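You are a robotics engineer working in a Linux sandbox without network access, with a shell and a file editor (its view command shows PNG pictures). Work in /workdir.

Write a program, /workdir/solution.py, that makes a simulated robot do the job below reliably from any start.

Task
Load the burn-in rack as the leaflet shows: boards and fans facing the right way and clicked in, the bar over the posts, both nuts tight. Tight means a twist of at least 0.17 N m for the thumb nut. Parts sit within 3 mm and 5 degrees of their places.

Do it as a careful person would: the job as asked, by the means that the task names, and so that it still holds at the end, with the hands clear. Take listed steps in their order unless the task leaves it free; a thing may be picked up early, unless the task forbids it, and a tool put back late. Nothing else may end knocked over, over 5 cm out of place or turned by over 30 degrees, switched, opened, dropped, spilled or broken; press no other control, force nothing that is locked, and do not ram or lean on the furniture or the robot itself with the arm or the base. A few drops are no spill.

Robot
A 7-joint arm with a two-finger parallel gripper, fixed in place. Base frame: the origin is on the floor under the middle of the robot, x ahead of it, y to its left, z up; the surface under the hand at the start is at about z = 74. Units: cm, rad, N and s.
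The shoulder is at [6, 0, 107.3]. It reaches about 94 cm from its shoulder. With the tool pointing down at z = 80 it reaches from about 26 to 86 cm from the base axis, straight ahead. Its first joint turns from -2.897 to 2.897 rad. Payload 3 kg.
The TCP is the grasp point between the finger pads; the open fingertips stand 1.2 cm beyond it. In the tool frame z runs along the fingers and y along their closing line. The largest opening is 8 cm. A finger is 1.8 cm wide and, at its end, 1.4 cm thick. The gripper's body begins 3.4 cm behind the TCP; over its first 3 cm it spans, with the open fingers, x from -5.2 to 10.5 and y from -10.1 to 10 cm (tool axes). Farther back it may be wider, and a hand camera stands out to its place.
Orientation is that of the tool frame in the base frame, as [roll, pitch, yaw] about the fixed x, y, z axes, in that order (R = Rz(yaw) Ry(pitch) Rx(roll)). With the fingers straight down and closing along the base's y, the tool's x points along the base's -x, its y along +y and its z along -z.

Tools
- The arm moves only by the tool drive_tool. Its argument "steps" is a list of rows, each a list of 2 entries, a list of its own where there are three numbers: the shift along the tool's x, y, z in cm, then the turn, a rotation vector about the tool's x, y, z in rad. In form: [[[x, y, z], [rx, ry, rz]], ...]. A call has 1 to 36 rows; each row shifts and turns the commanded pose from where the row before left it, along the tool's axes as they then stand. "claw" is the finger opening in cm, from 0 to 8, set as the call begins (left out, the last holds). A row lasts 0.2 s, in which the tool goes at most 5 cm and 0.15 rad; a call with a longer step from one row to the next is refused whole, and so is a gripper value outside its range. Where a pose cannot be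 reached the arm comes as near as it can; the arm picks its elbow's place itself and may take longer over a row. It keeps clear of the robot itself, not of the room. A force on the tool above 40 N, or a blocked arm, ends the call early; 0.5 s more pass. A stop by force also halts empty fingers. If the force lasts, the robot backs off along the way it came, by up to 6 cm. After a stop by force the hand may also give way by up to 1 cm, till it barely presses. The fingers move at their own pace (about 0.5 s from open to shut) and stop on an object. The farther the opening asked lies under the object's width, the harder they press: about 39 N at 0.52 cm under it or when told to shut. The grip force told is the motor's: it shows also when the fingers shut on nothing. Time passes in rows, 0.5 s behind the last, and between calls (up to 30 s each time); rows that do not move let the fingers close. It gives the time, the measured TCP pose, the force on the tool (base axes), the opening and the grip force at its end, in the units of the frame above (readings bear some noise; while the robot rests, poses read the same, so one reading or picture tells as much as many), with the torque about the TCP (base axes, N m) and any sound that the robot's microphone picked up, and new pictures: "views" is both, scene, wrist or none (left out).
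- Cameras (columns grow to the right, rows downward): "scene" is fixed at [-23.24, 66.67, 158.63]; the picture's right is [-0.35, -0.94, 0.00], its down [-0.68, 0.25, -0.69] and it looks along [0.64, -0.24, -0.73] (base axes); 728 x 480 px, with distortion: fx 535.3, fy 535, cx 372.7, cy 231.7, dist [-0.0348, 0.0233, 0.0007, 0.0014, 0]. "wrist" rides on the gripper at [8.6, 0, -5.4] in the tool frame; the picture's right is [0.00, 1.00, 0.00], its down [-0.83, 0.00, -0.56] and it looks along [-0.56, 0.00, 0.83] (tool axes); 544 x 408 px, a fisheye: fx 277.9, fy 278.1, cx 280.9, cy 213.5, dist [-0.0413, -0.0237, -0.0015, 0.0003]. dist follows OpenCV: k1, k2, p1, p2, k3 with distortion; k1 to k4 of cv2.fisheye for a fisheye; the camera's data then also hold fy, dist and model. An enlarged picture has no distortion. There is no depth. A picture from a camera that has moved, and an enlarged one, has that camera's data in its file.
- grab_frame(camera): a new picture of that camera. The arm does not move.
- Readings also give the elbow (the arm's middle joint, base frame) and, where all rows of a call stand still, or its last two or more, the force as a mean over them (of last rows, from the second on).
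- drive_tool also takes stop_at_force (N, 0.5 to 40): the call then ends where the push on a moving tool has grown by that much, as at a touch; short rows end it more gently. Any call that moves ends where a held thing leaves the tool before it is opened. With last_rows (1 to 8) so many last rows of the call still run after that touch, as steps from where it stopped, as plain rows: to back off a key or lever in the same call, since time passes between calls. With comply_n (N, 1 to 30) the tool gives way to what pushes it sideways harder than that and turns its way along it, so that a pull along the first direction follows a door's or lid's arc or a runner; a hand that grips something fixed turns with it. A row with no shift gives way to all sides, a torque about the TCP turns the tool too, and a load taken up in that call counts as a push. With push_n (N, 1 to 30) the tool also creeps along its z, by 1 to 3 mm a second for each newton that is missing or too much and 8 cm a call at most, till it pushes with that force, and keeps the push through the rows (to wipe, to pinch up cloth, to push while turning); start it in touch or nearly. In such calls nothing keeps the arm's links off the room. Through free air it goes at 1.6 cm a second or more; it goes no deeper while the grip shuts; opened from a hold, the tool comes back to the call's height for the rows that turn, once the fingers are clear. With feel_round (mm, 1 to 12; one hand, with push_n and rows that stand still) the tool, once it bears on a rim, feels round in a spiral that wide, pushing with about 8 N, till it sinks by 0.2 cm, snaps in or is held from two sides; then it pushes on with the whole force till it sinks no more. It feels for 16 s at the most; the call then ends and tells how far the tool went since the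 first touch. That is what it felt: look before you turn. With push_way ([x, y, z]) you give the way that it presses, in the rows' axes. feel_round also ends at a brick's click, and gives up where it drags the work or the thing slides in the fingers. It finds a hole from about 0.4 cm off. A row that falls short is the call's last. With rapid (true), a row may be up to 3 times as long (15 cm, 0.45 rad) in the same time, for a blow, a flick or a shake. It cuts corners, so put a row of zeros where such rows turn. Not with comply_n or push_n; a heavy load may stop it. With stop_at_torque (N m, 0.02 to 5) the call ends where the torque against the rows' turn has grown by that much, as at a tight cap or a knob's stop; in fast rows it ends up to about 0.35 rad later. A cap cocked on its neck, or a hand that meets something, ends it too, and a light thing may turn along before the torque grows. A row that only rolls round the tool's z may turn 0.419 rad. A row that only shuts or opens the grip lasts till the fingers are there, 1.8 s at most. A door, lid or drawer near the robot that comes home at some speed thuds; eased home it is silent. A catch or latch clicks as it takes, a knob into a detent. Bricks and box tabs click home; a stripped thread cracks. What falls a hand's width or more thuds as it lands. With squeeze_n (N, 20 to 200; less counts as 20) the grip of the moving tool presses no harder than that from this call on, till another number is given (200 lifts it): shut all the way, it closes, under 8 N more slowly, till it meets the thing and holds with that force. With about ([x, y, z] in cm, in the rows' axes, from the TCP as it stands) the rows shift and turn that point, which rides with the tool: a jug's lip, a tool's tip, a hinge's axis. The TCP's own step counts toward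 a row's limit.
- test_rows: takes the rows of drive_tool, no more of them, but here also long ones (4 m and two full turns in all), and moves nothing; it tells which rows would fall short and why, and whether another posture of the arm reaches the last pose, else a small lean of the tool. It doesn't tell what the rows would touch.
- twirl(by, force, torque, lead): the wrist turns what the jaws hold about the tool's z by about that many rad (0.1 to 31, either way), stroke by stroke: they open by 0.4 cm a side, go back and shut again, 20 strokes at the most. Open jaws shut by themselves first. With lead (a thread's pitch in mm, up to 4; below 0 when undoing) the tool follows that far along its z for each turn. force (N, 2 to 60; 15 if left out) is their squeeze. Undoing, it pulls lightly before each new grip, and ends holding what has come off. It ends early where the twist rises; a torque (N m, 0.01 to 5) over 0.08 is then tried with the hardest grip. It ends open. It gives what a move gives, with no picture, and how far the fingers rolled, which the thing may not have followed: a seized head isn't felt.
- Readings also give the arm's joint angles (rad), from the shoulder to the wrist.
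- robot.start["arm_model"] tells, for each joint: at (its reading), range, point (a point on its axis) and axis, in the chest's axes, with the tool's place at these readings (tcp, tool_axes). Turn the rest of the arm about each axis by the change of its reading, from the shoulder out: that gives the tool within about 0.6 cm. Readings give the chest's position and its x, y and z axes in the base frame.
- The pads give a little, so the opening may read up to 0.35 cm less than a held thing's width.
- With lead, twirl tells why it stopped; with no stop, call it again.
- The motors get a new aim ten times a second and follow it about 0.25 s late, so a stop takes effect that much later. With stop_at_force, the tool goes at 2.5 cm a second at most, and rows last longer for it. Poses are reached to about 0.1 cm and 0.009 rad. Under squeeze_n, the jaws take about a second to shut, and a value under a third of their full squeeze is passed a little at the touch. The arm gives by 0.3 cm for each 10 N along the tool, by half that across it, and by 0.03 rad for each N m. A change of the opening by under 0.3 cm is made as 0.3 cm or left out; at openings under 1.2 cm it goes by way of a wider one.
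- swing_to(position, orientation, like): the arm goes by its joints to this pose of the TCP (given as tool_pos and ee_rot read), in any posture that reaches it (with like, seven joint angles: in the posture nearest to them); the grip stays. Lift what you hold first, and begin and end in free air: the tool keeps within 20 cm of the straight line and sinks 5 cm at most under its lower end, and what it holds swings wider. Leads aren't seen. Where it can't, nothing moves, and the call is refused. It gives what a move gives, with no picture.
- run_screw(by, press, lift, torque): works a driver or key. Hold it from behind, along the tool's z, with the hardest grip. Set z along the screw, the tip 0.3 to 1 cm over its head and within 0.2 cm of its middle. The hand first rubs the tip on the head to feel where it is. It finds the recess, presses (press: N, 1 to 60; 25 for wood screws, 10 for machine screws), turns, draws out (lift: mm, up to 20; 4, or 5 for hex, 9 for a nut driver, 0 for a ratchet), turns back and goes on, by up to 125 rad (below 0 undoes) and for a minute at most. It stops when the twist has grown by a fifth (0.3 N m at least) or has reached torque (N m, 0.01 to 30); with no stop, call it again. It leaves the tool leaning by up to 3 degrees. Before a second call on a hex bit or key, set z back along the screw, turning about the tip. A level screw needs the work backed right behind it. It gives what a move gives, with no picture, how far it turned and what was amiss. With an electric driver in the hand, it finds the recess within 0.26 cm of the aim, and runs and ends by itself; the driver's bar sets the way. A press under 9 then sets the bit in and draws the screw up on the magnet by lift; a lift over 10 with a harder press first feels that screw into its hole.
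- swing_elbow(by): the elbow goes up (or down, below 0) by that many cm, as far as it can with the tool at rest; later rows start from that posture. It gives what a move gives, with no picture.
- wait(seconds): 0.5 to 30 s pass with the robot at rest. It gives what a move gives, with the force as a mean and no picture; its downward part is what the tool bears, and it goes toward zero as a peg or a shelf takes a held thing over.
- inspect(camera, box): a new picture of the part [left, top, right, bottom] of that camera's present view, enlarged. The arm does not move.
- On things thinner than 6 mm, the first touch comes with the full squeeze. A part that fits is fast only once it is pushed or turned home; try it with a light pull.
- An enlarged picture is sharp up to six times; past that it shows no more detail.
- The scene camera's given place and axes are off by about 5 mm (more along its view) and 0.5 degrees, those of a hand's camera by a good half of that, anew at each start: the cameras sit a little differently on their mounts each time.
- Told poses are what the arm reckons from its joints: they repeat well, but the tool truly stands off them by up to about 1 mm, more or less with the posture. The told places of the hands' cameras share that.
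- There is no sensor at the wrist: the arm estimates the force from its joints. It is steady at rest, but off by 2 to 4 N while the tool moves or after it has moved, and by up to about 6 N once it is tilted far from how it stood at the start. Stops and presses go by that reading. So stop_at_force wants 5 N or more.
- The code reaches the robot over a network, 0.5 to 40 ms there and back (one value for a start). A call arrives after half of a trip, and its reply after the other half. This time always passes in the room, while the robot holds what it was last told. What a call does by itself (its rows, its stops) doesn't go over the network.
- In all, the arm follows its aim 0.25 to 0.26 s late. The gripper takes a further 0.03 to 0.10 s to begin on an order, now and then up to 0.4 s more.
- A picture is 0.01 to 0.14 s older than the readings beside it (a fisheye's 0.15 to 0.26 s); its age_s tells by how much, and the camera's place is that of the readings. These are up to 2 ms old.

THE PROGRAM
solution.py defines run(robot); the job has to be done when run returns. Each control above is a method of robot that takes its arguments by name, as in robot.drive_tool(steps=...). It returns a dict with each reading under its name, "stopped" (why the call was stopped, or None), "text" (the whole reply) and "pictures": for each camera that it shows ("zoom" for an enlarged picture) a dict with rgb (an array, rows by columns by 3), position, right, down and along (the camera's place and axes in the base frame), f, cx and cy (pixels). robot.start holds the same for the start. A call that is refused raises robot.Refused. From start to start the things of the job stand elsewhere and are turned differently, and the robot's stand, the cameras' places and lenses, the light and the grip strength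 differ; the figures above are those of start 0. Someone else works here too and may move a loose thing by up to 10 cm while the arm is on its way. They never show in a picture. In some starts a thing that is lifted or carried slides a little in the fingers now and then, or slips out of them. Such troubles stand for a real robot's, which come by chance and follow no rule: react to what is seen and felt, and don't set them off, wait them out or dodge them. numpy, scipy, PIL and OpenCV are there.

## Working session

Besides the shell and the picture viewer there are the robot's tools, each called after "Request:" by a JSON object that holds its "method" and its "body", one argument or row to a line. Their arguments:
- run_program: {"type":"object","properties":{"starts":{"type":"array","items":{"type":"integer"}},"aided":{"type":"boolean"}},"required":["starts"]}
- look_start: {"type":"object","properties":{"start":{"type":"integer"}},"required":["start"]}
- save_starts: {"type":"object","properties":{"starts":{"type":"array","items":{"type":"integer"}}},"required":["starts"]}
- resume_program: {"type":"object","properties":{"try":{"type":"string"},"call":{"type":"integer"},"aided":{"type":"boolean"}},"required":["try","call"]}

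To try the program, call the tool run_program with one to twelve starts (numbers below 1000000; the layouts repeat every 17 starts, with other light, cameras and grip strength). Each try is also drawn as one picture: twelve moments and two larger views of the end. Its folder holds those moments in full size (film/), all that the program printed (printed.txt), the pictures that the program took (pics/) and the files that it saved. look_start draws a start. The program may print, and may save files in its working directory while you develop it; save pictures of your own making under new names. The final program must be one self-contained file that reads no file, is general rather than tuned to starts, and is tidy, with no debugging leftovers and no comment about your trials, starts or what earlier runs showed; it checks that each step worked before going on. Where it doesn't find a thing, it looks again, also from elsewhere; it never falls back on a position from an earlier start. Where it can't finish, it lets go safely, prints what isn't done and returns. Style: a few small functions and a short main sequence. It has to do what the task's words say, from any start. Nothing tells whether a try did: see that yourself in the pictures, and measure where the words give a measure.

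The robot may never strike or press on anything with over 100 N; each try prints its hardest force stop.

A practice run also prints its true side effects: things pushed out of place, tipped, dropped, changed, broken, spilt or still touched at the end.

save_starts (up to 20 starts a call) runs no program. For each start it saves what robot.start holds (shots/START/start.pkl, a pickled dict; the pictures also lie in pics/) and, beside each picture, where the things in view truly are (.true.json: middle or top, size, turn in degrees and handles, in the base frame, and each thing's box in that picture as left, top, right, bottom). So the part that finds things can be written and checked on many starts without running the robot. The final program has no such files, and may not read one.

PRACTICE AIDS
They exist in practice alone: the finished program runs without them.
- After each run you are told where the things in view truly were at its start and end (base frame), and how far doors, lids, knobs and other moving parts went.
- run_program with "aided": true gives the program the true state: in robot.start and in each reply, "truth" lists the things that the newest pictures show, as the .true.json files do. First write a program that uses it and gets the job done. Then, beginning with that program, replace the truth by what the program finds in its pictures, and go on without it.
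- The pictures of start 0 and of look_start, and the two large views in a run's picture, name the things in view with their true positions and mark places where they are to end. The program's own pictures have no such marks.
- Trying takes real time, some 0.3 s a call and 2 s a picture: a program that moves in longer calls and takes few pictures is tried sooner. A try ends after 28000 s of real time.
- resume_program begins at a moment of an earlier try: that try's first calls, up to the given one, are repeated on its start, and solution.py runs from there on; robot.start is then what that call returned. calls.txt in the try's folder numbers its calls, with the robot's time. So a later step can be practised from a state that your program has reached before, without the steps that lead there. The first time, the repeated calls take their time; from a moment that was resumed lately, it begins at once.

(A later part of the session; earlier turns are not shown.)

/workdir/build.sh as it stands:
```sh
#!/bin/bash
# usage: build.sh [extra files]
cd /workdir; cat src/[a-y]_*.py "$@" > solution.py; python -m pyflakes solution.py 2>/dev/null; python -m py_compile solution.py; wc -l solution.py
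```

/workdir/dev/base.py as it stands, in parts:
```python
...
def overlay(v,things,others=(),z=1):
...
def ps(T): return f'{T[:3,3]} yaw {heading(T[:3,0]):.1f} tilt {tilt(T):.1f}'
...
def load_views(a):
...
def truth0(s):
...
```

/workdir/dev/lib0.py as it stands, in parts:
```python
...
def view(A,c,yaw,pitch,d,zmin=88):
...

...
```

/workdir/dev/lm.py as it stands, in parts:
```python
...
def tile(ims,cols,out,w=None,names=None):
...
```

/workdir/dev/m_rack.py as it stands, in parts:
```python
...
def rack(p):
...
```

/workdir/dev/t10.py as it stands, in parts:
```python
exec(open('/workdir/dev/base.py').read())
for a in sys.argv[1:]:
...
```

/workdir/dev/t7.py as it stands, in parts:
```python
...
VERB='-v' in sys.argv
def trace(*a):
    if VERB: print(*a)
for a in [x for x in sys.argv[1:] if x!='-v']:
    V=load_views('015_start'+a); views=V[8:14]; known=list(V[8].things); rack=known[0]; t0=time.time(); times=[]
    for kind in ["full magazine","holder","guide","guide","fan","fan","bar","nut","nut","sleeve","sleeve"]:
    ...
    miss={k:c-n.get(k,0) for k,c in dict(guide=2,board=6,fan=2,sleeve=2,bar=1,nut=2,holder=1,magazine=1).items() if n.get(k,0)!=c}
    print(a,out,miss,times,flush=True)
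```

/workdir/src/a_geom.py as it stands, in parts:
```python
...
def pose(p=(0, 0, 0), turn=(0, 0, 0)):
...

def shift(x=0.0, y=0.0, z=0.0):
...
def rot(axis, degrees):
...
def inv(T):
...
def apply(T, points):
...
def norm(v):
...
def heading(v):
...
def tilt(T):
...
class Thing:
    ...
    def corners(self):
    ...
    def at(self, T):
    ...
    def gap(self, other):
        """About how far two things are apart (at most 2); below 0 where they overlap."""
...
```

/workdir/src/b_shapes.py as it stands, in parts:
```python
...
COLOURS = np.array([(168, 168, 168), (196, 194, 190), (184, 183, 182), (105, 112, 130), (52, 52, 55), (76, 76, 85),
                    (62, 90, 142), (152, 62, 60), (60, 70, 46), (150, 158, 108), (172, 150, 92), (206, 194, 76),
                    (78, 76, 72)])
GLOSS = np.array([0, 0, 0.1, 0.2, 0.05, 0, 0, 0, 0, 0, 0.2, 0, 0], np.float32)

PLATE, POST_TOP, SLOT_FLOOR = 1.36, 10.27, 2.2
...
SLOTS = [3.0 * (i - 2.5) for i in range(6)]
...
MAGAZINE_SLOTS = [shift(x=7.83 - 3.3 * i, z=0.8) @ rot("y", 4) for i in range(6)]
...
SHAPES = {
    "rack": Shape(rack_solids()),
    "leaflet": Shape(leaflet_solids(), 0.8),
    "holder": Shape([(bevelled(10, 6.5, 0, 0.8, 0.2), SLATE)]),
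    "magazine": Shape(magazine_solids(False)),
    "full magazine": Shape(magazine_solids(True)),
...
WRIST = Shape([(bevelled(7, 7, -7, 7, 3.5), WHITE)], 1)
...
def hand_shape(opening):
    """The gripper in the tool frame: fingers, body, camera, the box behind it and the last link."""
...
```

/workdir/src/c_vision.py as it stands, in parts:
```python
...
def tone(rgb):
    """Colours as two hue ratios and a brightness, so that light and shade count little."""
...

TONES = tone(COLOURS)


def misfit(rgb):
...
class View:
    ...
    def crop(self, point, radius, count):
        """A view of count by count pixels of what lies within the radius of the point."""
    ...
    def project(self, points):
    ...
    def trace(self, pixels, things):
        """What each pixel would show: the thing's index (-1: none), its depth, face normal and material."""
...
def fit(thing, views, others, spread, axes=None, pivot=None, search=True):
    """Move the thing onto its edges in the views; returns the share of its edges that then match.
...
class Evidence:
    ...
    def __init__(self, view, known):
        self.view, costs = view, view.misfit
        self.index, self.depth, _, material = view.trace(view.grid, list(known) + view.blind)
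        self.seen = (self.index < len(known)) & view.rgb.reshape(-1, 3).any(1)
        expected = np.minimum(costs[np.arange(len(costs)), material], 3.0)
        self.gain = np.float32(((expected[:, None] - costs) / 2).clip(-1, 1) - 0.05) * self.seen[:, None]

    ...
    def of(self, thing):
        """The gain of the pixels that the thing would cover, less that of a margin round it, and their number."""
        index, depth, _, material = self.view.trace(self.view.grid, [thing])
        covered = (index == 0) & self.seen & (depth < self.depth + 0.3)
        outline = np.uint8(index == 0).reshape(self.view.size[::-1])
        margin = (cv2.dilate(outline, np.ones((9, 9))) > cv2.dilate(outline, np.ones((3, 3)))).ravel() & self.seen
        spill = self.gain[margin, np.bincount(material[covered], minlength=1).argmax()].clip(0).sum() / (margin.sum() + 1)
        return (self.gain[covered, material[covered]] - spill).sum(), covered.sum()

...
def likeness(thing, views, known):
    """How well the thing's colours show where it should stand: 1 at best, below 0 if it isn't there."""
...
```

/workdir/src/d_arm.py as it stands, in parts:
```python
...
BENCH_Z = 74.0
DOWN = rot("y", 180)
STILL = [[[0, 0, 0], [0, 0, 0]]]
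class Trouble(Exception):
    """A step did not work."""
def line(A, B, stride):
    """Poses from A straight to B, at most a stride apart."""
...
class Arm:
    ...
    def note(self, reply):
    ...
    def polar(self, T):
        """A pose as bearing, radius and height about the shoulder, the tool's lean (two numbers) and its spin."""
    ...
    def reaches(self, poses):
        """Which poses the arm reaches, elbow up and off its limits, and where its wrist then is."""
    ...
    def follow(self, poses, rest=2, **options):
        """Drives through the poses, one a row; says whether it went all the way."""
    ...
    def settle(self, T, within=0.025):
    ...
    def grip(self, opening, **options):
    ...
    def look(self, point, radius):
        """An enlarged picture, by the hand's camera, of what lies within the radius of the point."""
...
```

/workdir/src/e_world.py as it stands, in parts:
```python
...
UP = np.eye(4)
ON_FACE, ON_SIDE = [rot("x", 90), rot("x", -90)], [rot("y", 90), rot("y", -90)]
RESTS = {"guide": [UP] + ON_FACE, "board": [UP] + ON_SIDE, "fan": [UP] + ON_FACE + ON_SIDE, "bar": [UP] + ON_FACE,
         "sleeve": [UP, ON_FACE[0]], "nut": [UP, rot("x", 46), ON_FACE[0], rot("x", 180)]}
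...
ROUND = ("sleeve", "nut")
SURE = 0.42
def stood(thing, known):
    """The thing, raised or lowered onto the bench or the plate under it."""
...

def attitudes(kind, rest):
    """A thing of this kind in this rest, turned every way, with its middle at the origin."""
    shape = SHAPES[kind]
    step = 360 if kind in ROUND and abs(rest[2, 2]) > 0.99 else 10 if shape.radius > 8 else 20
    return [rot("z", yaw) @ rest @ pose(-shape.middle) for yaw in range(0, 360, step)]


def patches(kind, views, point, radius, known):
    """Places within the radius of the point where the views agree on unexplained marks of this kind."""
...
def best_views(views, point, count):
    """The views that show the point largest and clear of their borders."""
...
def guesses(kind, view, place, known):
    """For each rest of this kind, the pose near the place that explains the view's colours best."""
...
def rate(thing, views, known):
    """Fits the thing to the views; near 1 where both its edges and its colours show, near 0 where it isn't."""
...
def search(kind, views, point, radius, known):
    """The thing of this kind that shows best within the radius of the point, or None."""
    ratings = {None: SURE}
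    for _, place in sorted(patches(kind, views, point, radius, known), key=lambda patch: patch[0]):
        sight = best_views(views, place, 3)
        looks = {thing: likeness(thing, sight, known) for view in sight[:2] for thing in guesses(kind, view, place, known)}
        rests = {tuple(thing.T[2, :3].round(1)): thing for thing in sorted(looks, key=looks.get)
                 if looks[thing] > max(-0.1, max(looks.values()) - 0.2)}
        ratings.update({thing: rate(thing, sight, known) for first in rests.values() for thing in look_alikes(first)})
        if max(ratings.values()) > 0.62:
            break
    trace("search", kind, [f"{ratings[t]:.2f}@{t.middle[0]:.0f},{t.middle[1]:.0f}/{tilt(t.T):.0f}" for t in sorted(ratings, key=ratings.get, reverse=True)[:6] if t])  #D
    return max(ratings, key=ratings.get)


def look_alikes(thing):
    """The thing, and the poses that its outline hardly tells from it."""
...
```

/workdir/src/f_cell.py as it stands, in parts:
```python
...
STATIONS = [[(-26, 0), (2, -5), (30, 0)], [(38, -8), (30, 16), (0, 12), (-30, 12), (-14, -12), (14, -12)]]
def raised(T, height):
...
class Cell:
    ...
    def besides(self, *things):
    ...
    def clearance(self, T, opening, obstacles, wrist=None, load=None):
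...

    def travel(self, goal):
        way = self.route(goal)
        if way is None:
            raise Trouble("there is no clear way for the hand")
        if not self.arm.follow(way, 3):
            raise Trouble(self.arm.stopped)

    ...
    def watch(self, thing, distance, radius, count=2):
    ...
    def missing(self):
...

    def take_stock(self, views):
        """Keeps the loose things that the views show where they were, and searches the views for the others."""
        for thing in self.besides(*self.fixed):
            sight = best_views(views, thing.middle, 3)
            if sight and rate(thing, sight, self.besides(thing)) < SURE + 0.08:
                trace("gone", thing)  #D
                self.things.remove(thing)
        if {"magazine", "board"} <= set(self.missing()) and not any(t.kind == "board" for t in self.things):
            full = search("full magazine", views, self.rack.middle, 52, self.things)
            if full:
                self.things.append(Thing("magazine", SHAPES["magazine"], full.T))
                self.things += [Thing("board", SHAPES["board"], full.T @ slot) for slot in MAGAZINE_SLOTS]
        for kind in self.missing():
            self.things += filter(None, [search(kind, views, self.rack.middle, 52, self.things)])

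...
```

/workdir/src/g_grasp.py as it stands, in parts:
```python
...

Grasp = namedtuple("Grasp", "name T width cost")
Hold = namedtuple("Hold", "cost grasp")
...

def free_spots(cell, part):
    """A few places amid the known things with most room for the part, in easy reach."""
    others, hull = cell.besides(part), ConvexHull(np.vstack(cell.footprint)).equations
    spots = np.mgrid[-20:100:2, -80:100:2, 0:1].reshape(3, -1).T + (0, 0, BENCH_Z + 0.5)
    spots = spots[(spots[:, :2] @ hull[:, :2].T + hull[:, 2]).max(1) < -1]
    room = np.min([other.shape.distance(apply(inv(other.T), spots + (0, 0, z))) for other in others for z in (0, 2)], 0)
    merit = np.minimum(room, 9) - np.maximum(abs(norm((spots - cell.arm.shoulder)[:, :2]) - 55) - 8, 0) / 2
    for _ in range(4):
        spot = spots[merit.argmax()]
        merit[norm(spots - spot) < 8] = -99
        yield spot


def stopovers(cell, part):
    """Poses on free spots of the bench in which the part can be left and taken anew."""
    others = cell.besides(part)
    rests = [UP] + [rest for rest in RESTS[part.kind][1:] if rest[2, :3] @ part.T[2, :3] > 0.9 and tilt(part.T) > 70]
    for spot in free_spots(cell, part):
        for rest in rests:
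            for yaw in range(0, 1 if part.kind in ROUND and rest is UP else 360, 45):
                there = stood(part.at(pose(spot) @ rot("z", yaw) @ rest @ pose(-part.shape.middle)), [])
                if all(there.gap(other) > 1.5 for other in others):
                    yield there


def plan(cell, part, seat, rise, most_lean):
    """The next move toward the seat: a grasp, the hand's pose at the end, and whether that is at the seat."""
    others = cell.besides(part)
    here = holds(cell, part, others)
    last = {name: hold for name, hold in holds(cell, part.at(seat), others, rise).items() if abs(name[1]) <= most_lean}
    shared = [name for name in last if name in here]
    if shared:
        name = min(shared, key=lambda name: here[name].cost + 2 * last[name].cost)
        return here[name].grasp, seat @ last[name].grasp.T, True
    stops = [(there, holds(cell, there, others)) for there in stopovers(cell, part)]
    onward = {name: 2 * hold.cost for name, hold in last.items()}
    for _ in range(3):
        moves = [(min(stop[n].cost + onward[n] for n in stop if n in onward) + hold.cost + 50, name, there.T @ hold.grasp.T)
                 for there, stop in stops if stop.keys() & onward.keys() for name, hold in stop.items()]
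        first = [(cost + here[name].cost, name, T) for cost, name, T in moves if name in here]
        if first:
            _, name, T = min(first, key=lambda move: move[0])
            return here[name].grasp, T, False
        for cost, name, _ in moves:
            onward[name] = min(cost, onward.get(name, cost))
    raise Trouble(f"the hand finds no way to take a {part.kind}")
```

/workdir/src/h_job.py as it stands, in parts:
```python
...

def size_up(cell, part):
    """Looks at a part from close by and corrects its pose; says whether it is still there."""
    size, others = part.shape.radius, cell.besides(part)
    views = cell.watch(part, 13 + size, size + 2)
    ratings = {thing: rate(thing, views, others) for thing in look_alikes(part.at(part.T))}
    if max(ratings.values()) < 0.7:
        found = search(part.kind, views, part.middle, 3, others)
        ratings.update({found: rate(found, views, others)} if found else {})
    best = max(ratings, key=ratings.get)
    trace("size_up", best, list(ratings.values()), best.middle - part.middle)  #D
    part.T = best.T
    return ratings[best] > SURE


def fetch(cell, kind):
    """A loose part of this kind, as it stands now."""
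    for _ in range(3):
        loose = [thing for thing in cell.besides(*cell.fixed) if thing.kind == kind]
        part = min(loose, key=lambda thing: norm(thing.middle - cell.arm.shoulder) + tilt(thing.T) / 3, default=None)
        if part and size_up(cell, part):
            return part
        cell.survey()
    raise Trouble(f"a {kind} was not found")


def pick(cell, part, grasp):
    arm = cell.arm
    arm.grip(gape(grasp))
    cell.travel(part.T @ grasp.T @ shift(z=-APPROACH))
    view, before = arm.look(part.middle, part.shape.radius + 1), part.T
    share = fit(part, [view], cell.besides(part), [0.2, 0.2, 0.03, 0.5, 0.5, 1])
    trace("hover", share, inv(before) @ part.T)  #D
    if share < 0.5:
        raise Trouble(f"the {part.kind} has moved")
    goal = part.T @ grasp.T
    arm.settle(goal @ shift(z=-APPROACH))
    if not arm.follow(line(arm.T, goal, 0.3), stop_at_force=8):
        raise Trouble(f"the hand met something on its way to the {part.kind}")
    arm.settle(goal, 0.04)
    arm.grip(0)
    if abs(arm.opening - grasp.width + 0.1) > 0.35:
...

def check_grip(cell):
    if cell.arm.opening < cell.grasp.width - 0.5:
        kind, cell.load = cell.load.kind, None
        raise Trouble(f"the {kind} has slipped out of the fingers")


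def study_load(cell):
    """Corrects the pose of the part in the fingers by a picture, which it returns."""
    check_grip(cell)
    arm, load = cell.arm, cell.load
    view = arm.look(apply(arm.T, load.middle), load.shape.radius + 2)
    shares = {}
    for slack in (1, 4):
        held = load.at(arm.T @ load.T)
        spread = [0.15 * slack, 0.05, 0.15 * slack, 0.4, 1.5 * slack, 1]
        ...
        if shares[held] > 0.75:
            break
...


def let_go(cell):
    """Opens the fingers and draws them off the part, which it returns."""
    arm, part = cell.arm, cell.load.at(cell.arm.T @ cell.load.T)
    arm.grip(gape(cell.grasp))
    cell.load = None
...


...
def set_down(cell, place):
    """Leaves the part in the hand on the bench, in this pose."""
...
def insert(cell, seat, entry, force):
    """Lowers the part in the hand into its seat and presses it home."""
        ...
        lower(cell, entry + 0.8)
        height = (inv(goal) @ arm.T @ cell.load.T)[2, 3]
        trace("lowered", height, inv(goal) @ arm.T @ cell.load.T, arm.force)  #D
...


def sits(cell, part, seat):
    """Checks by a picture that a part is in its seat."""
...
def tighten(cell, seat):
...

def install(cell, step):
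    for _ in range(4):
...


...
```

View /workdir/v/a.png

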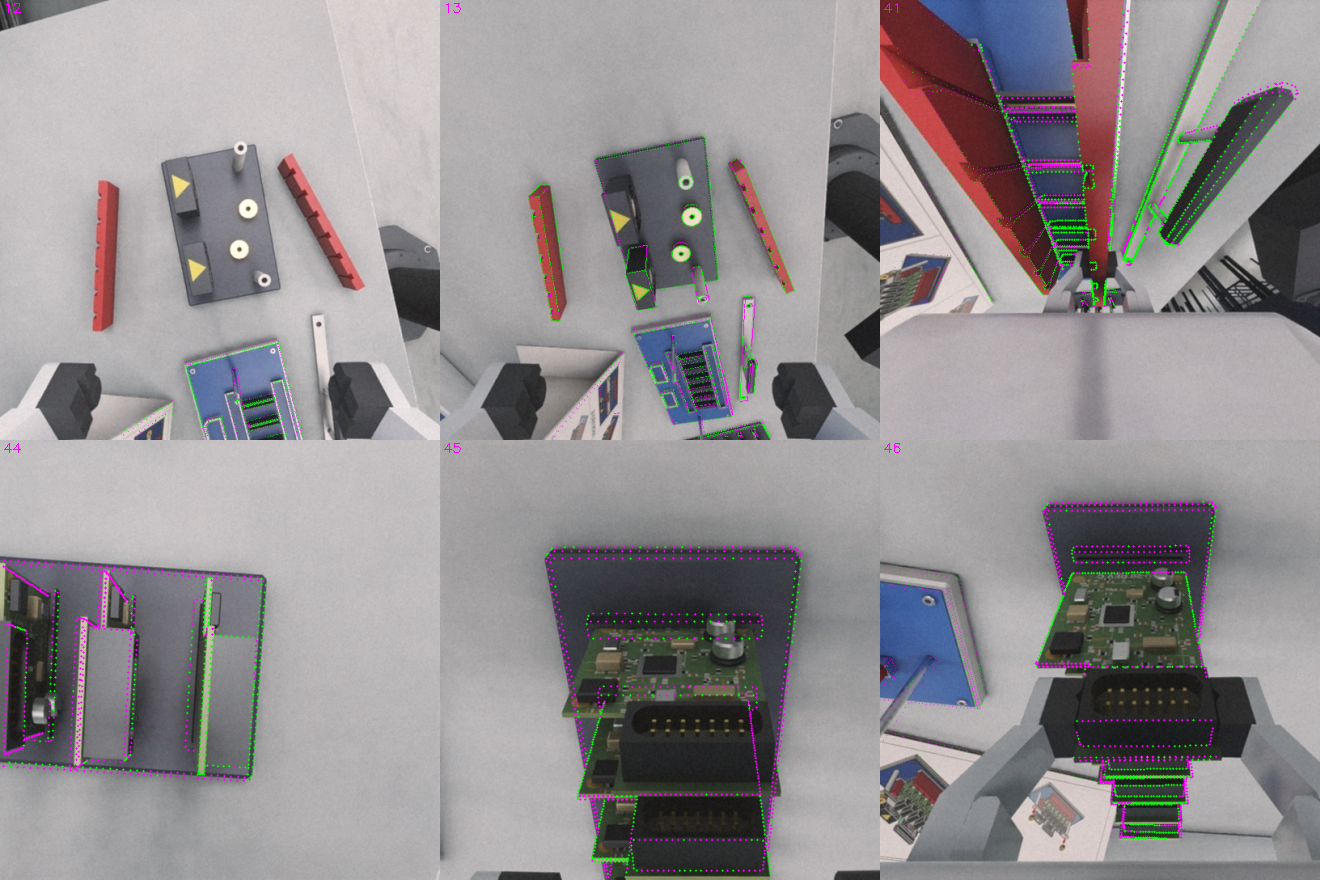

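```bash
cd /workdir && cat > dev/e9.py <<'EOF'
def run(robot):
    arm = Arm.__new__(Arm); arm.robot = robot
    r = robot.drive_tool(steps=STILL); arm.note(r)
    print(r["tool_pos"], r["opening"], r["gripper_force"], list(r.keys()))
    for i in range(14):
        ok = arm.follow(line(arm.T, raised(arm.T, 0.8), 0.3))
        print(round(arm.T[2, 3], 2), arm.opening, end="; ")
        if not ok: print(arm.text[-400:]); return
    for i in range(3):
        for dz in (8, -8):
            ok = arm.follow(line(arm.T, raised(arm.T, dz), 2.5)); print(round(arm.T[2, 3], 2), arm.opening, end="; ")
            if not ok: print(arm.text[-400:]); return
EOF
./build.sh dev/hook.py dev/e9.py
```

```text
1321 solution.py
```

Request:
{"method": "resume_program", "body": {
  "try": "016_start2",
  "call": 150
}}

```text
start 2: the program ran to its end; ended at 359 s after 4 calls; force stops 0; side effects: none; picture: runs/017_start2/film.png
truly, at the start (base frame, cm): card guide middle [73.4, 28.2, 76.1], turned 116.0 degrees; spacer sleeve middle [54.7, 20.3, 78.2], turned -49.0 degrees; card guide middle [51.2, 10.3, 76.1], turned 150.0 degrees; spacer sleeve middle [64.5, 9.0, 78.2], turned -49.0 degrees; hold-down bar middle [36.1, 31.7, 76.8], turned -53.0 degrees; burn-in board middle [15.7, 51.3, 79.4], turned -123.0 degrees; burn-in board middle [17.6, 54.0, 79.4], turned -123.0 degrees; burn-in board middle [19.4, 56.8, 79.4], turned -123.0 degrees; burn-in board middle [21.2, 59.5, 79.4], turned -123.0 degrees; burn-in board middle [23.0, 62.3, 79.4], turned -123.0 degrees; burn-in board middle [24.8, 65.1, 79.4], turned -123.0 degrees; cooling fan middle [62.0, 23.0, 78.2], turned -49.0 degrees; thumb nut middle [58.7, 18.4, 75.5], turned 150.0 degrees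; cooling fan middle [68.3, 15.8, 78.2], turned -49.0 degrees; thumb nut middle [60.4, 13.3, 75.5], turned 7.0 degrees; fittings holder middle [62.2, 16.9, 75.1], turned -49.0 degrees
truly, at the end (base frame, cm): card guide middle [38.2, 38.2, 77.5], turned 135.0 degrees; card guide middle [42.8, 42.8, 77.5], turned -45.0 degrees; hold-down bar middle [36.1, 31.7, 76.8], turned -53.0 degrees; burn-in board middle [11.1, 48.9, 77.3], turned -38.0 degrees; burn-in board middle [17.6, 54.0, 79.4], turned -123.0 degrees; burn-in board middle [19.4, 56.8, 79.4], turned -123.0 degrees; burn-in board middle [21.2, 59.5, 79.4], turned -123.0 degrees; burn-in board middle [23.0, 62.3, 79.4], turned -123.0 degrees; burn-in board middle [24.8, 65.1, 79.4], turned -123.0 degrees; cooling fan middle [68.3, 15.8, 78.2], turned -49.0 degrees; board holder middle [20.5, 58.6, 74.7], turned -33.0 degrees; leaflet middle [55.6, 65.0, 87.3], turned -65.0 degrees
[15.2, 52.26, 84.92] 3.86 25.8 ['stopped', 'text', 'time_s', 'tool_pos', 'ee_rot', 'force', 'mean force', 'moment', 'opening', 'gripper_force', 'joint angles', 'elbow', "joints allow a turn about the tool's z of", 'chest position', 'chest axes', 'pictures']
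85.76 3.86; 86.54 3.86; 87.35 0.0; moment: [-0.08, 0.02, -0.02]
opening: 0.0
gripper_force: 19.7
joint angles: [1.37, 0.255, 0.026, 2.33, -0.07, 0.506, 0.48]
elbow: [9.01, 15.7, 135.81]
joints allow a turn about the tool's z of: [1.92, -4.712]
chest position: [0.01, 0.01, 107.31]
chest axes: [[1.0, 0.0, 0.0], [0.0, 1.0, 0.0], [0.0, 0.0, 1.0]]
stopped in row 5: the held thing left the tool; the commanded pose is now the measured one
```

```bash
cd /workdir && cat > dev/t9.py <<'EOF'
exec(open('/workdir/dev/base.py').read())
run,kind,k=sys.argv[1:4]; a=run.split('start')[1]
V=load_views(run); views=V[8:14]; known=[t for t in V[14].things if t.kind!=kind]; rack=known[0]
tr=[t for t in truth0(int(a)) if t.kind==kind][int(k)]; print(ps(tr.T))
PP=list(patches(kind,views,rack.middle,52,known)); print([(r,p.round(0).tolist()) for r,p in PP])
P=sorted(PP,key=lambda p:norm(p[1]-tr.middle))[0]; print(P)
sight=best_views(views,P[1],3); print([views.index(v) for v in sight]); ims=[]
print('true',likeness(tr,sight,known),rate(tr,sight,known))
for v in sight:
    c=v.crop(P[1],tr.shape.radius*1.9,260); ims.append(overlay(c,[tr])); print(v.rgb[tuple(v.project(apply(tr.T,(0,0.2,6.76))).astype(int)[::-1])])
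for v in sight[:2]:
    for t in list(guesses(kind,v,P[1],known))[:2]:
        c=v.crop(P[1],tr.shape.radius*1.9,260); ims.append(overlay(c,[t]))
        print(ps(t.T),likeness(t,sight,known),rate(t,sight,known))
tile(ims,7,'v/a.png',w=200)
EOF
python dev/t9.py 016_start2 fan 1
```

```text
[68.3  15.8  74.82] yaw -49.0 tilt 0.0
[(0, [62.0, 23.0, 81.0]), (1, [69.0, 16.0, 81.0]), (2, [48.0, 70.0, 81.0]), (3, [55.0, 51.0, 81.0]), (4, [56.0, 47.0, 81.0]), (0, [59.0, 50.0, 76.0]), (1, [63.0, 23.0, 76.0]), (2, [7.0, 21.0, 76.0]), (3, [45.0, 1.0, 76.0]), (4, [8.0, 40.0, 76.0])]
(1, array([68.65, 15.89, 81.2 ]))
[5, 4]
true -0.1672694476011166 0.5057977444187041
[204 188  82]
[241 220 128]
[68.24 15.65 74.8 ] yaw -40.0 tilt 0.0 -0.2000335925745929 0.5074154973470474
[69.27 12.1  76.05] yaw -160.0 tilt 90.0 -0.4615969572305403 0.08180673322544582
[68.   16.07 74.8 ] yaw -40.0 tilt 0.0 -0.20548965907883293 0.5062831921981142
[69.09 13.76 76.05] yaw -140.0 tilt 90.0 -0.467859224825171 0.1333700651540551
```

View /workdir/v/a.png

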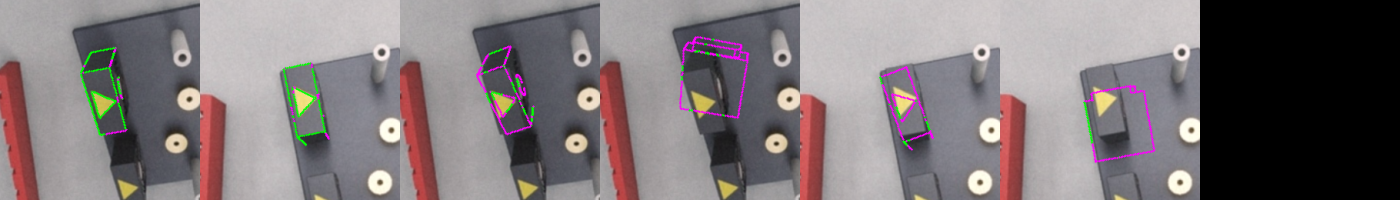

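```bash
cd /workdir && python - <<'EOF'
p='src/c_vision.py'; s=open(p).read()
s=s.replace('''TONES = tone(COLOURS)
''','''TONES = tone(COLOURS)
DISTINCT = ((norm(TONES[:, None] - TONES) / 0.8) ** 2).clip(0.1, 1)
''')
s=s.replace('''        self.index, self.depth, _, material = view.trace(view.grid, list(known) + view.blind)
        self.seen = (self.index < len(known)) & view.rgb.reshape(-1, 3).any(1)
        expected = np.minimum(costs[np.arange(len(costs)), material], 3.0)''','''        index, self.depth, _, self.material = view.trace(view.grid, list(known) + view.blind)
        self.seen = (index < len(known)) & view.rgb.reshape(-1, 3).any(1)
        expected = np.minimum(costs[np.arange(len(costs)), self.material], 3.0)''')
s=s.replace('''        spill = self.gain[margin, np.bincount(material[covered], minlength=1).argmax()].clip(0).sum() / (margin.sum() + 1)
        return (self.gain[covered, material[covered]] - spill).sum(), covered.sum()''','''        mine = material[covered]
        spill = self.gain[margin].clip(0).sum(0) / (margin.sum() + 1)
        weight = DISTINCT[mine, self.material[covered]]
        return weight @ (self.gain[covered, mine] - spill[mine]), weight.sum()''')
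s=s.replace("GLOSS = ","GLOSS = ")
open(p,'w').write(s)
p='src/b_shapes.py'; s=open(p).read()
s=s.replace("GLOSS = np.array([0, 0, 0.1, 0.2, 0.05, 0,","GLOSS = np.array([0, 0, 0.1, 0.2, 0.12, 0.05,")
open(p,'w').write(s)
p='src/e_world.py'; s=open(p).read()
s=s.replace("if looks[thing] > max(-0.1, max(looks.values()) - 0.2)}","if looks[thing] > max(-0.15, max(looks.values()) - 0.25)}")
open(p,'w').write(s)
p='dev/t7.py'; s=open(p).read()
s=s.replace("load_views('015_start'+a)","load_views(('016' if a=='2' else '015')+'_start'+a)")
s=s.replace("def trace(*a):\n    if VERB: print(*a)","LOG=[]\ndef trace(*a):\n    LOG.append(a[1][:3]+':'+'/'.join(x[2:4] for x in a[2][:2]))\n    if VERB: print(*a)")
s=s.replace("print(a,out,miss,times,flush=True)","print(a,out,miss,sum(times),*LOG,flush=True); LOG.clear()")
open(p,'w').write(s)
EOF
export OMP_NUM_THREADS=1 OPENBLAS_NUM_THREADS=1; python dev/t7.py 2 1 5 9 13 > /tmp/o1 & python dev/t7.py 8 14 15 16 > /tmp/o8; wait; cat /tmp/o1 /tmp/o8
```

```text
2 [] {} 68 ful:73/33 hol:61/57 gui:89/71 gui:72/68 fan:68/42 fan:66/40 bar:59/59 nut:57/50 nut:50/48 sle:70/55 sle:55/47
1 [] {} 42 ful:75/29 hol:67 gui:83/75 gui:85/68 fan:63/49 fan:72/42 bar:64/42 nut:76/57 nut:54/47 sle:86 sle:72
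5 [] {} 26 ful:78/39 hol:70 gui:90/75 gui:90/73 fan:79/55 fan:78/51 bar:75 nut:83/53 nut:71/46 sle:85 sle:68
9 [] {} 34 ful:77/37 hol:70 gui:86/81 gui:93/82 fan:76/54 fan:89/89 bar:72/17 nut:81/62 nut:82/63 sle:88 sle:77
13 [] {} 28 ful:81/44 hol:64 gui:89/70 gui:94/83 fan:77/56 fan:80/64 bar:73 nut:77/63 nut:80/64 sle:87 sle:82
8 [] {} 59 ful:72/32 hol:65 gui:83/80 gui:90/85 fan:77/62 fan:62/58 bar:65/31 nut:65/51 nut:62/48 sle:89/52 sle:52/52
14 ['nut d0.4 yaw0 tilt3/12'] {} 28 ful:79/44 hol:67 gui:91/74 gui:88/73 fan:79/64 fan:80/65 bar:70 nut:80/62 nut:79/60 sle:89 sle:90
15 ['nut d0.4 yaw0 tilt2/47'] {} 35 ful:83/38 hol:77 gui:81/76 gui:92/75 fan:77/49 fan:85/85 bar:72 nut:82/56 nut:56/52 sle:75 sle:68/.0
16 [] {} 46 ful:77/43 hol:65 gui:84/71 gui:87/75 fan:76/59 fan:87/87 bar:76/35 nut:69/49 nut:52/44 sle:88 sle:81/00
```

```bash
cd /workdir && python - <<'EOF'
p='src/g_grasp.py'; s=open(p).read()
old=s[s.index('Grasp = namedtuple'):s.index('def free_spots')]
new='''Grasp = namedtuple("Grasp", "name T width cost pitch")
Hold = namedtuple("Hold", "cost grasp")
X, Y, Z = np.eye(3)
BOTH = (-1, 1)
# In each part's frame: the grasp point, the closing line, the way the fingers point, and the width.
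# The slanting ones serve to stand up a part that lies.
GRIPS = {
    "guide": [((x, 0, 3.2), Y, -Z, 1.18) for x in (0, -3, 3, -6, 6, -8.6, 8.6)]
    + [((8.3 * a, 1.12 * b, 2.1), Z, -a * X - b * Y, 4.2) for a in BOTH for b in BOTH],
    "board": [((0, -0.95, 8.1), Y, -Z, 3.9), ((1.65, -0.95, 8.1), Y, -X - Z, 3.6), ((-0.5, -0.95, 8.1), Y, X - Z, 3.9)],
    "fan": [((0, 0, 5.7), X, -Z, 5.98)] + [((2 * a, 0, 5.7), Y, -a * X - Z, 2.48) for a in BOTH]
    + [((0, 0.6 * a, 3.75 + 1.8 * b), X, -a * Y - b * Z, 5.98) for a in BOTH for b in BOTH],
    "sleeve": [((0, 0, 6.3), Y, -Z, 1.4), ((1, 0, 6), Y, -X - Z, 1.4)],
    "bar": [((0, 0, 4.8), Y, -Z, 1.2), ((0, 1, 2.3), X, -Y - Z, 6.4)],
    "nut": [((0, 0, 2), Y, -Z, 2.42), ((0.5, 0, 1.75), Y, -X - Z, 2.42), ((0.5, 0, -0.22), Y, Z - X, 2.42)],
}
SPINS = [rot("z", yaw) for yaw in range(0, 360, 30)]
SYMMETRIES = {"bar": SPINS[::6], "nut": SPINS, "sleeve": SPINS + [shift(z=6.9) @ rot("y", 180) @ T for T in SPINS]}
APPROACH = 5.0


@lru_cache(None)
def grasps(kind):
    """The hand's poses in the part's frame; those that a symmetric part does not tell apart share a name."""
    found = []
    for (i, (point, closing, way, width)), side in product(enumerate(GRIPS[kind]), BOTH):
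        G, way = pose(point), way / norm(way)
        G[:3, :3] = np.c_[np.cross(side * closing, way), side * closing, way]
        for pitch in (0, -7, 7, -15, 15, -25, 25, -35, 35, -45, 45):
            T = G @ rot("y", pitch)
            if Thing("hand", hand_shape(gape(width)), T).gap(Thing(kind, SHAPES[kind], UP)) > 0.15:
                found += [Grasp((i, side, pitch), S @ T, width, 2 * norm(point[:2]), abs(pitch) if way[2] == -1 else 90)
                          for S in SYMMETRIES.get(kind, [UP])]
    return found


def gape(width):
    return round(min(8.0, width + 1.1), 1)


def holds(cell, part, others, rise=3.0, most_pitch=90):
    """The best grasp of each name by which the hand can take or leave the part where it is."""
    options = [grasp for grasp in grasps(part.kind) if grasp.pitch <= most_pitch
               and (part.T @ grasp.T)[2, 2] < -0.55 and abs((part.T @ grasp.T)[2, 1]) < 0.45]
    ends = [part.T @ grasp.T for grasp in options]
    ways = [way for T in ends for way in (T, T @ shift(z=-APPROACH), raised(T, rise))]
    within, wrists = cell.arm.reaches(ways) if ways else np.zeros((2, 0))
    found = {}
    for i in np.flatnonzero(within.reshape(-1, 3).all(1)):
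        grasp, T = options[i], ends[i]
        cost = grasp.cost + tilt(T @ DOWN) + abs(cell.arm.polar(T)[5] - 45) / 60
        if grasp.name in found and found[grasp.name].cost < cost:
            continue
        room = min(cell.clearance(ways[k], gape(grasp.width), others, wrists[k]) for k in (3 * i, 3 * i + 1))
        if room > 0.12:
            hold = Hold(cost + 25 * max(0, 1 - room), grasp)
            found[grasp.name] = min(hold, found.get(grasp.name, hold), key=lambda option: option.cost)
    return found


'''
s=s.replace(old,new)
old=s[s.index('def stopovers'):]
new='''def stopovers(cell, part):
    """Poses in which the part can be left and taken anew: on the bench, or for a board in a free slot."""
    others = cell.besides(part)
    if part.kind == "board":
        places = [part.at(cell.rack.T @ shift(x, 0, SLOT_FLOOR + 0.3) @ spin) for x in SLOTS for spin in SPINS[::6]]
        return [there for there in places if all(norm(there.middle - other.middle) > 2 for other in others[1:])]
    rests = [UP] if tilt(part.T) < 60 else RESTS[part.kind] + (ON_SIDE if part.kind == "guide" else [])
    places = [stood(part.at(pose(spot) @ rot("z", yaw) @ rest @ pose(-part.shape.middle)), [])
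              for spot in free_spots(cell, part) for rest in rests if not -0.1 > rest[2, 2] or 0.1 < rest[2, 2] < 0.9
              for yaw in range(0, 1 if part.kind in ROUND and rest is UP else 360, 45)]
    return [there for there in places if all(there.gap(other) > 1.5 for other in others)]


def plan(cell, part, seat, rise, most_pitch):
    """The next move toward the seat: a grasp, the part's pose after it, and whether that is the seat."""
    others = cell.besides(part)
    here, last = holds(cell, part, others), holds(cell, part.at(seat), others, rise, most_pitch)
    moves = [(2 * hold.cost, hold.grasp, seat) for hold in last.values()]
    stops, onward = None, {}
    for depth in range(4):
        first = [move for move in moves if move[1].name in here]
        if first:
            _, grasp, T = min(first, key=lambda move: move[0] + here[move[1].name].cost)
            mine = here[grasp.name].grasp
            return mine, T @ grasp.T @ inv(mine.T), depth == 0
        if stops is None:
            stops = [(there.T, holds(cell, there, others, 6)) for there in stopovers(cell, part)] if here else []
        for cost, grasp, _ in moves:
            onward[grasp.name] = min(cost, onward.get(grasp.name, cost))
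        costs = [min([hold.cost + onward[name] for name, hold in stop.items() if name in onward], default=None)
                 for _, stop in stops]
        moves = [(cost + hold.cost, hold.grasp, T) for cost, (T, stop) in zip(costs, stops) if cost is not None
                 for hold in stop.values()]
    raise Trouble(f"the hand finds no way to take a {part.kind}")
'''
new=new.replace("if not -0.1 > rest[2, 2] or 0.1 < rest[2, 2] < 0.9","if rest is UP or abs(rest[2, 2]) < 0.1")
s=s.replace(old,new).replace("for _ in range(4):\n        spot =","for _ in range(3):\n        spot =")
open(p,'w').write(s)

p='src/f_cell.py'; s=open(p).read()
old=s[s.index('    def take_stock'):]
new='''    def take_stock(self, views, doubted):
        """Forgets the doubted things that the views show to be gone, and searches them for all that is missing."""
        for thing in doubted:
            sight = best_views(views, thing.middle, 3)
            if thing in self.things and len(sight) > 1 and rate(thing.at(thing.T), sight, self.besides(thing)) < 0.33:
                trace("gone", thing)  #D
                self.things.remove(thing)
        if self.missing().count("board") == 6:
            full = search("full magazine", views, self.rack.middle, 52, self.things)
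            if full:
                self.things.append(Thing("magazine", SHAPES["magazine"], full.T))
                self.things += [Thing("board", SHAPES["board"], full.T @ slot) for slot in MAGAZINE_SLOTS]
        for kind in self.missing():
            self.things += filter(None, [search(kind, views, self.rack.middle, 52, self.things)])

    def survey(self, near=None):
        """Finds the loose things from above, first near a place; while some are missing, looks from elsewhere."""
        self.headroom, views, doubted = 13.0, [], self.besides(*self.fixed)
        rounds = [[(apply(self.rack.T, (x, y, 1)), 40, 27, 2) for x, y in stations] for stations in STATIONS]
        for stations in ([[((*near[:2], BENCH_Z + 2), 30, 17, 3)]] if near is not None else []) + rounds:
            for point, distance, radius, count in stations:
                views += self.watch(Thing("place", WRIST, pose(point)), distance, radius, count)
            self.take_stock(views, doubted)
            if not self.missing():
                break
        self.headroom = 0.0
        self.footprint += [thing.corners[:, :2] for thing in self.things]
        trace("surveyed", [t for t in self.things[2:] if t not in doubted and t not in self.fixed], "missing", self.missing())  #D
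'''
s=s.replace(old,new)
s=s.replace('''    def travel(self, goal):''','''    def travel(self, goal):''')
open(p,'w').write(s)

p='src/b_shapes.py'; s=open(p).read()
s=s.replace("(60, 70, 46)","(78, 90, 56)").replace("0.12, 0.05, 0, 0, 0, 0, 0.2, 0, 0]","0.12, 0.05, 0, 0, 0.25, 0, 0.2, 0, 0]")
open(p,'w').write(s)

p='src/e_world.py'; s=open(p).read()
s=s.replace('''def attitudes(''','''def levelled(thing):
    """The pose of a thing; for a round one that leans, the like pose in which its y is level."""
    leans = thing.kind in ROUND and abs(thing.T[2, 2]) < 0.995
    return thing.T @ rot("z", heading(thing.T[2, :2])) if leans else thing.T


def attitudes(''')
open(p,'w').write(s)

p='src/h_job.py'; s=open(p).read()
old=s[s.index('def size_up'):s.index('def check_grip')]
new='''def size_up(cell, part):
    """Looks at a part from close by and corrects its pose; says whether it is still there."""
    size, others = part.shape.radius, cell.besides(part)
    views = cell.watch(part, 13 + size, size + 2)
    ratings = {thing: rate(thing, views, others) for thing in look_alikes(part.at(part.T))}
    if max(ratings.values()) < 0.68:
        views += cell.watch(part, 16 + size, size + 3)
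        things = list(ratings) + list(filter(None, [search(part.kind, views, part.middle, 3, others)]))
        for thing in [thing.at(thing.T) for thing in things]:
            fit(thing, views, others, [0.5, 0.5, 0.5, 10, 10, 6])
            things.append(thing)
        ratings = {thing: rate(thing, views, others) for thing in things}
    best = max(ratings, key=ratings.get)
    trace("size_up", best, list(ratings.values()), best.middle - part.middle)  #D
    part.T = levelled(best)
    return ratings[best] > SURE


def fetch(cell, kind):
    """The loose part of this kind that was found or handled last, as it stands now."""
    near = None
    for _ in range(4):
        loose = [thing for thing in cell.besides(*cell.fixed) if thing.kind == kind]
        if loose and size_up(cell, loose[-1]):
            return loose[-1]
        if loose:
            cell.things.remove(loose[-1])
            near = loose[-1].middle
        cell.survey(near)
    raise Trouble(f"a {kind} was not found")


def pick(cell, part, grasp):
    arm = cell.arm
    arm.grip(gape(grasp.width))
    cell.travel(part.T @ grasp.T @ shift(z=-APPROACH))
    seen = part.at(part.T)
    share = fit(seen, [arm.look(part.middle, part.shape.radius + 1)], cell.besides(part), [0.2, 0.2, 0.03, 0.5, 0.5, 1])
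    trace("hover", share, inv(part.T) @ seen.T)  #D
    if share < 0.5:
        raise Trouble(f"the {part.kind} is no longer where it was")
    part.T, goal = seen.T, seen.T @ grasp.T
    arm.settle(goal @ shift(z=-APPROACH))
    if arm.follow(line(arm.T, goal, 0.3), stop_at_force=8):
        arm.settle(goal, 0.04)
    elif norm((goal - arm.T)[:3, 3]) < 0.4:
        arm.settle(raised(arm.T, 0.1), 0.04)
    else:
        raise Trouble(f"the hand met something on its way to the {part.kind}")
    arm.grip(0)
    if abs(arm.opening - grasp.width + 0.05) > 0.4:
        arm.grip(gape(grasp.width))
        raise Trouble(f"the fingers missed the {part.kind}")
    cell.things.remove(part)
    cell.load, cell.grasp = part.at(pose((inv(arm.T) @ goal)[:3, 3] * (1, 0, 1)) @ inv(grasp.T)), grasp
    arm.follow(line(arm.T, raised(arm.T, 2), 0.3), stop_at_force=20)
    study_load(cell)


'''
s=s.replace(old,new)
s=s.replace('''def check_grip(cell):
    if cell.arm.opening < cell.grasp.width - 0.5:
        kind, cell.load = cell.load.kind, None
        raise Trouble(f"the {kind} has slipped out of the fingers")
''','''def holding(cell):
    return cell.load is not None and cell.arm.opening > cell.grasp.width - 0.5
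''')
s=s.replace('''    check_grip(cell)
    arm, load = cell.arm, cell.load
''','''    arm, load = cell.arm, cell.load
    if not holding(cell):
        raise Trouble(f"the {load.kind} has slipped out of the fingers")
''')
s=s.replace("arm.grip(gape(cell.grasp))","arm.grip(gape(cell.grasp.width))")
s=s.replace("height = (inv(goal) @ arm.T @ cell.load.T)[2, 3]","height = (arm.T @ cell.load.T - goal)[2, 3]")
old=s[s.index('def install'):s.index('def run')]
new='''def move_on(cell, step):
    """Takes a part to the step's seat, or to a place from which it can get there; says whether it is seated."""
    part = fetch(cell, step.kind)
    grasp, place, final = plan(cell, part, cell.rack.T @ step.seat, step.entry + 2, 0 if step.kind == "nut" else 25)
    trace("plan", step.kind, grasp.name, final, place, "lean", tilt(part.T @ grasp.T @ DOWN), tilt(place @ grasp.T @ DOWN))  #D
    pick(cell, part, grasp)
    seat = inv(cell.rack.T) @ place
    if final and step.kind == "nut":
        tighten(cell, seat)
    elif final or step.kind == "board":
        insert(cell, seat, step.entry, step.force if final else ())
    else:
        set_down(cell, place)
    part = let_go(cell)
    if final and sits(cell, part, seat):
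        part.T = cell.rack.T @ seat
        cell.fixed.append(part)
    return part in cell.fixed


def recover(cell):
    """Frees the hand after a trouble, and finds again what fell out of it."""
    arm, lost = cell.arm, cell.load and not holding(cell)
    if holding(cell):
        raise Trouble("holding")
    cell.load = None
    if lost:
        arm.grip(8)
        cell.survey(arm.T[:3, 3])


def install(cell, step):
    for _ in range(8):
        try:
            if move_on(cell, step):
                return
        except Trouble as trouble:
            print(trouble)
            trace("TROUBLE", trouble)  #D
            recover(cell)
    raise Trouble(f"a {step.kind} could not be put in")


'''
s=s.replace(old,new)
open(p,'w').write(s)
EOF
./build.sh dev/hook.py; python - <<'EOF'
exec(open('/workdir/dev/base.py').read())
for k in GRIPS:
    t=time.time(); G=grasps(k); d={}
    for g in G: d.setdefault(g.name[:2],set()).add(g.name[2])
    print(k,len(G),round(time.time()-t,1),{a:(min(b),max(b)) for a,b in d.items()})
EOF
```

```text
1365 solution.py
guide 206 0.2 {(0, -1): (-15, 35), (0, 1): (-15, 35), (1, -1): (-15, 35), (1, 1): (-35, 35), (2, -1): (-35, 35), (2, 1): (-15, 35), (3, -1): (-15, 45), (3, 1): (-45, 35), (4, -1): (-45, 35), (4, 1): (-15, 45), (5, -1): (-15, 45), (5, 1): (-45, 35), (6, -1): (-45, 35), (6, 1): (-15, 45), (7, -1): (-45, 45), (7, 1): (-45, 45), (8, -1): (-45, 45), (8, 1): (-45, 45), (9, -1): (-45, 45), (9, 1): (-45, 45), (10, -1): (-45, 45), (10, 1): (-45, 45)}
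board 66 0.0 {(0, -1): (-45, 45), (0, 1): (-45, 45), (1, -1): (-45, 45), (1, 1): (-45, 45), (2, -1): (-45, 45), (2, 1): (-45, 45)}
fan 154 0.1 {(0, -1): (-45, 45), (0, 1): (-45, 45), (1, -1): (-45, 45), (1, 1): (-45, 45), (2, -1): (-45, 45), (2, 1): (-45, 45), (3, -1): (-45, 45), (3, 1): (-45, 45), (4, -1): (-45, 45), (4, 1): (-45, 45), (5, -1): (-45, 45), (5, 1): (-45, 45), (6, -1): (-45, 45), (6, 1): (-45, 45)}
sleeve 1056 0.0 {(0, -1): (-45, 45), (0, 1): (-45, 45), (1, -1): (-45, 45), (1, 1): (-45, 45)}
bar 64 0.0 {(0, -1): (-35, 45), (0, 1): (-35, 45), (1, -1): (-35, 45), (1, 1): (-45, 35)}
nut 792 0.0 {(0, -1): (-45, 45), (0, 1): (-45, 45), (1, -1): (-45, 45), (1, 1): (-45, 45), (2, -1): (-45, 45), (2, 1): (-45, 45)}
```

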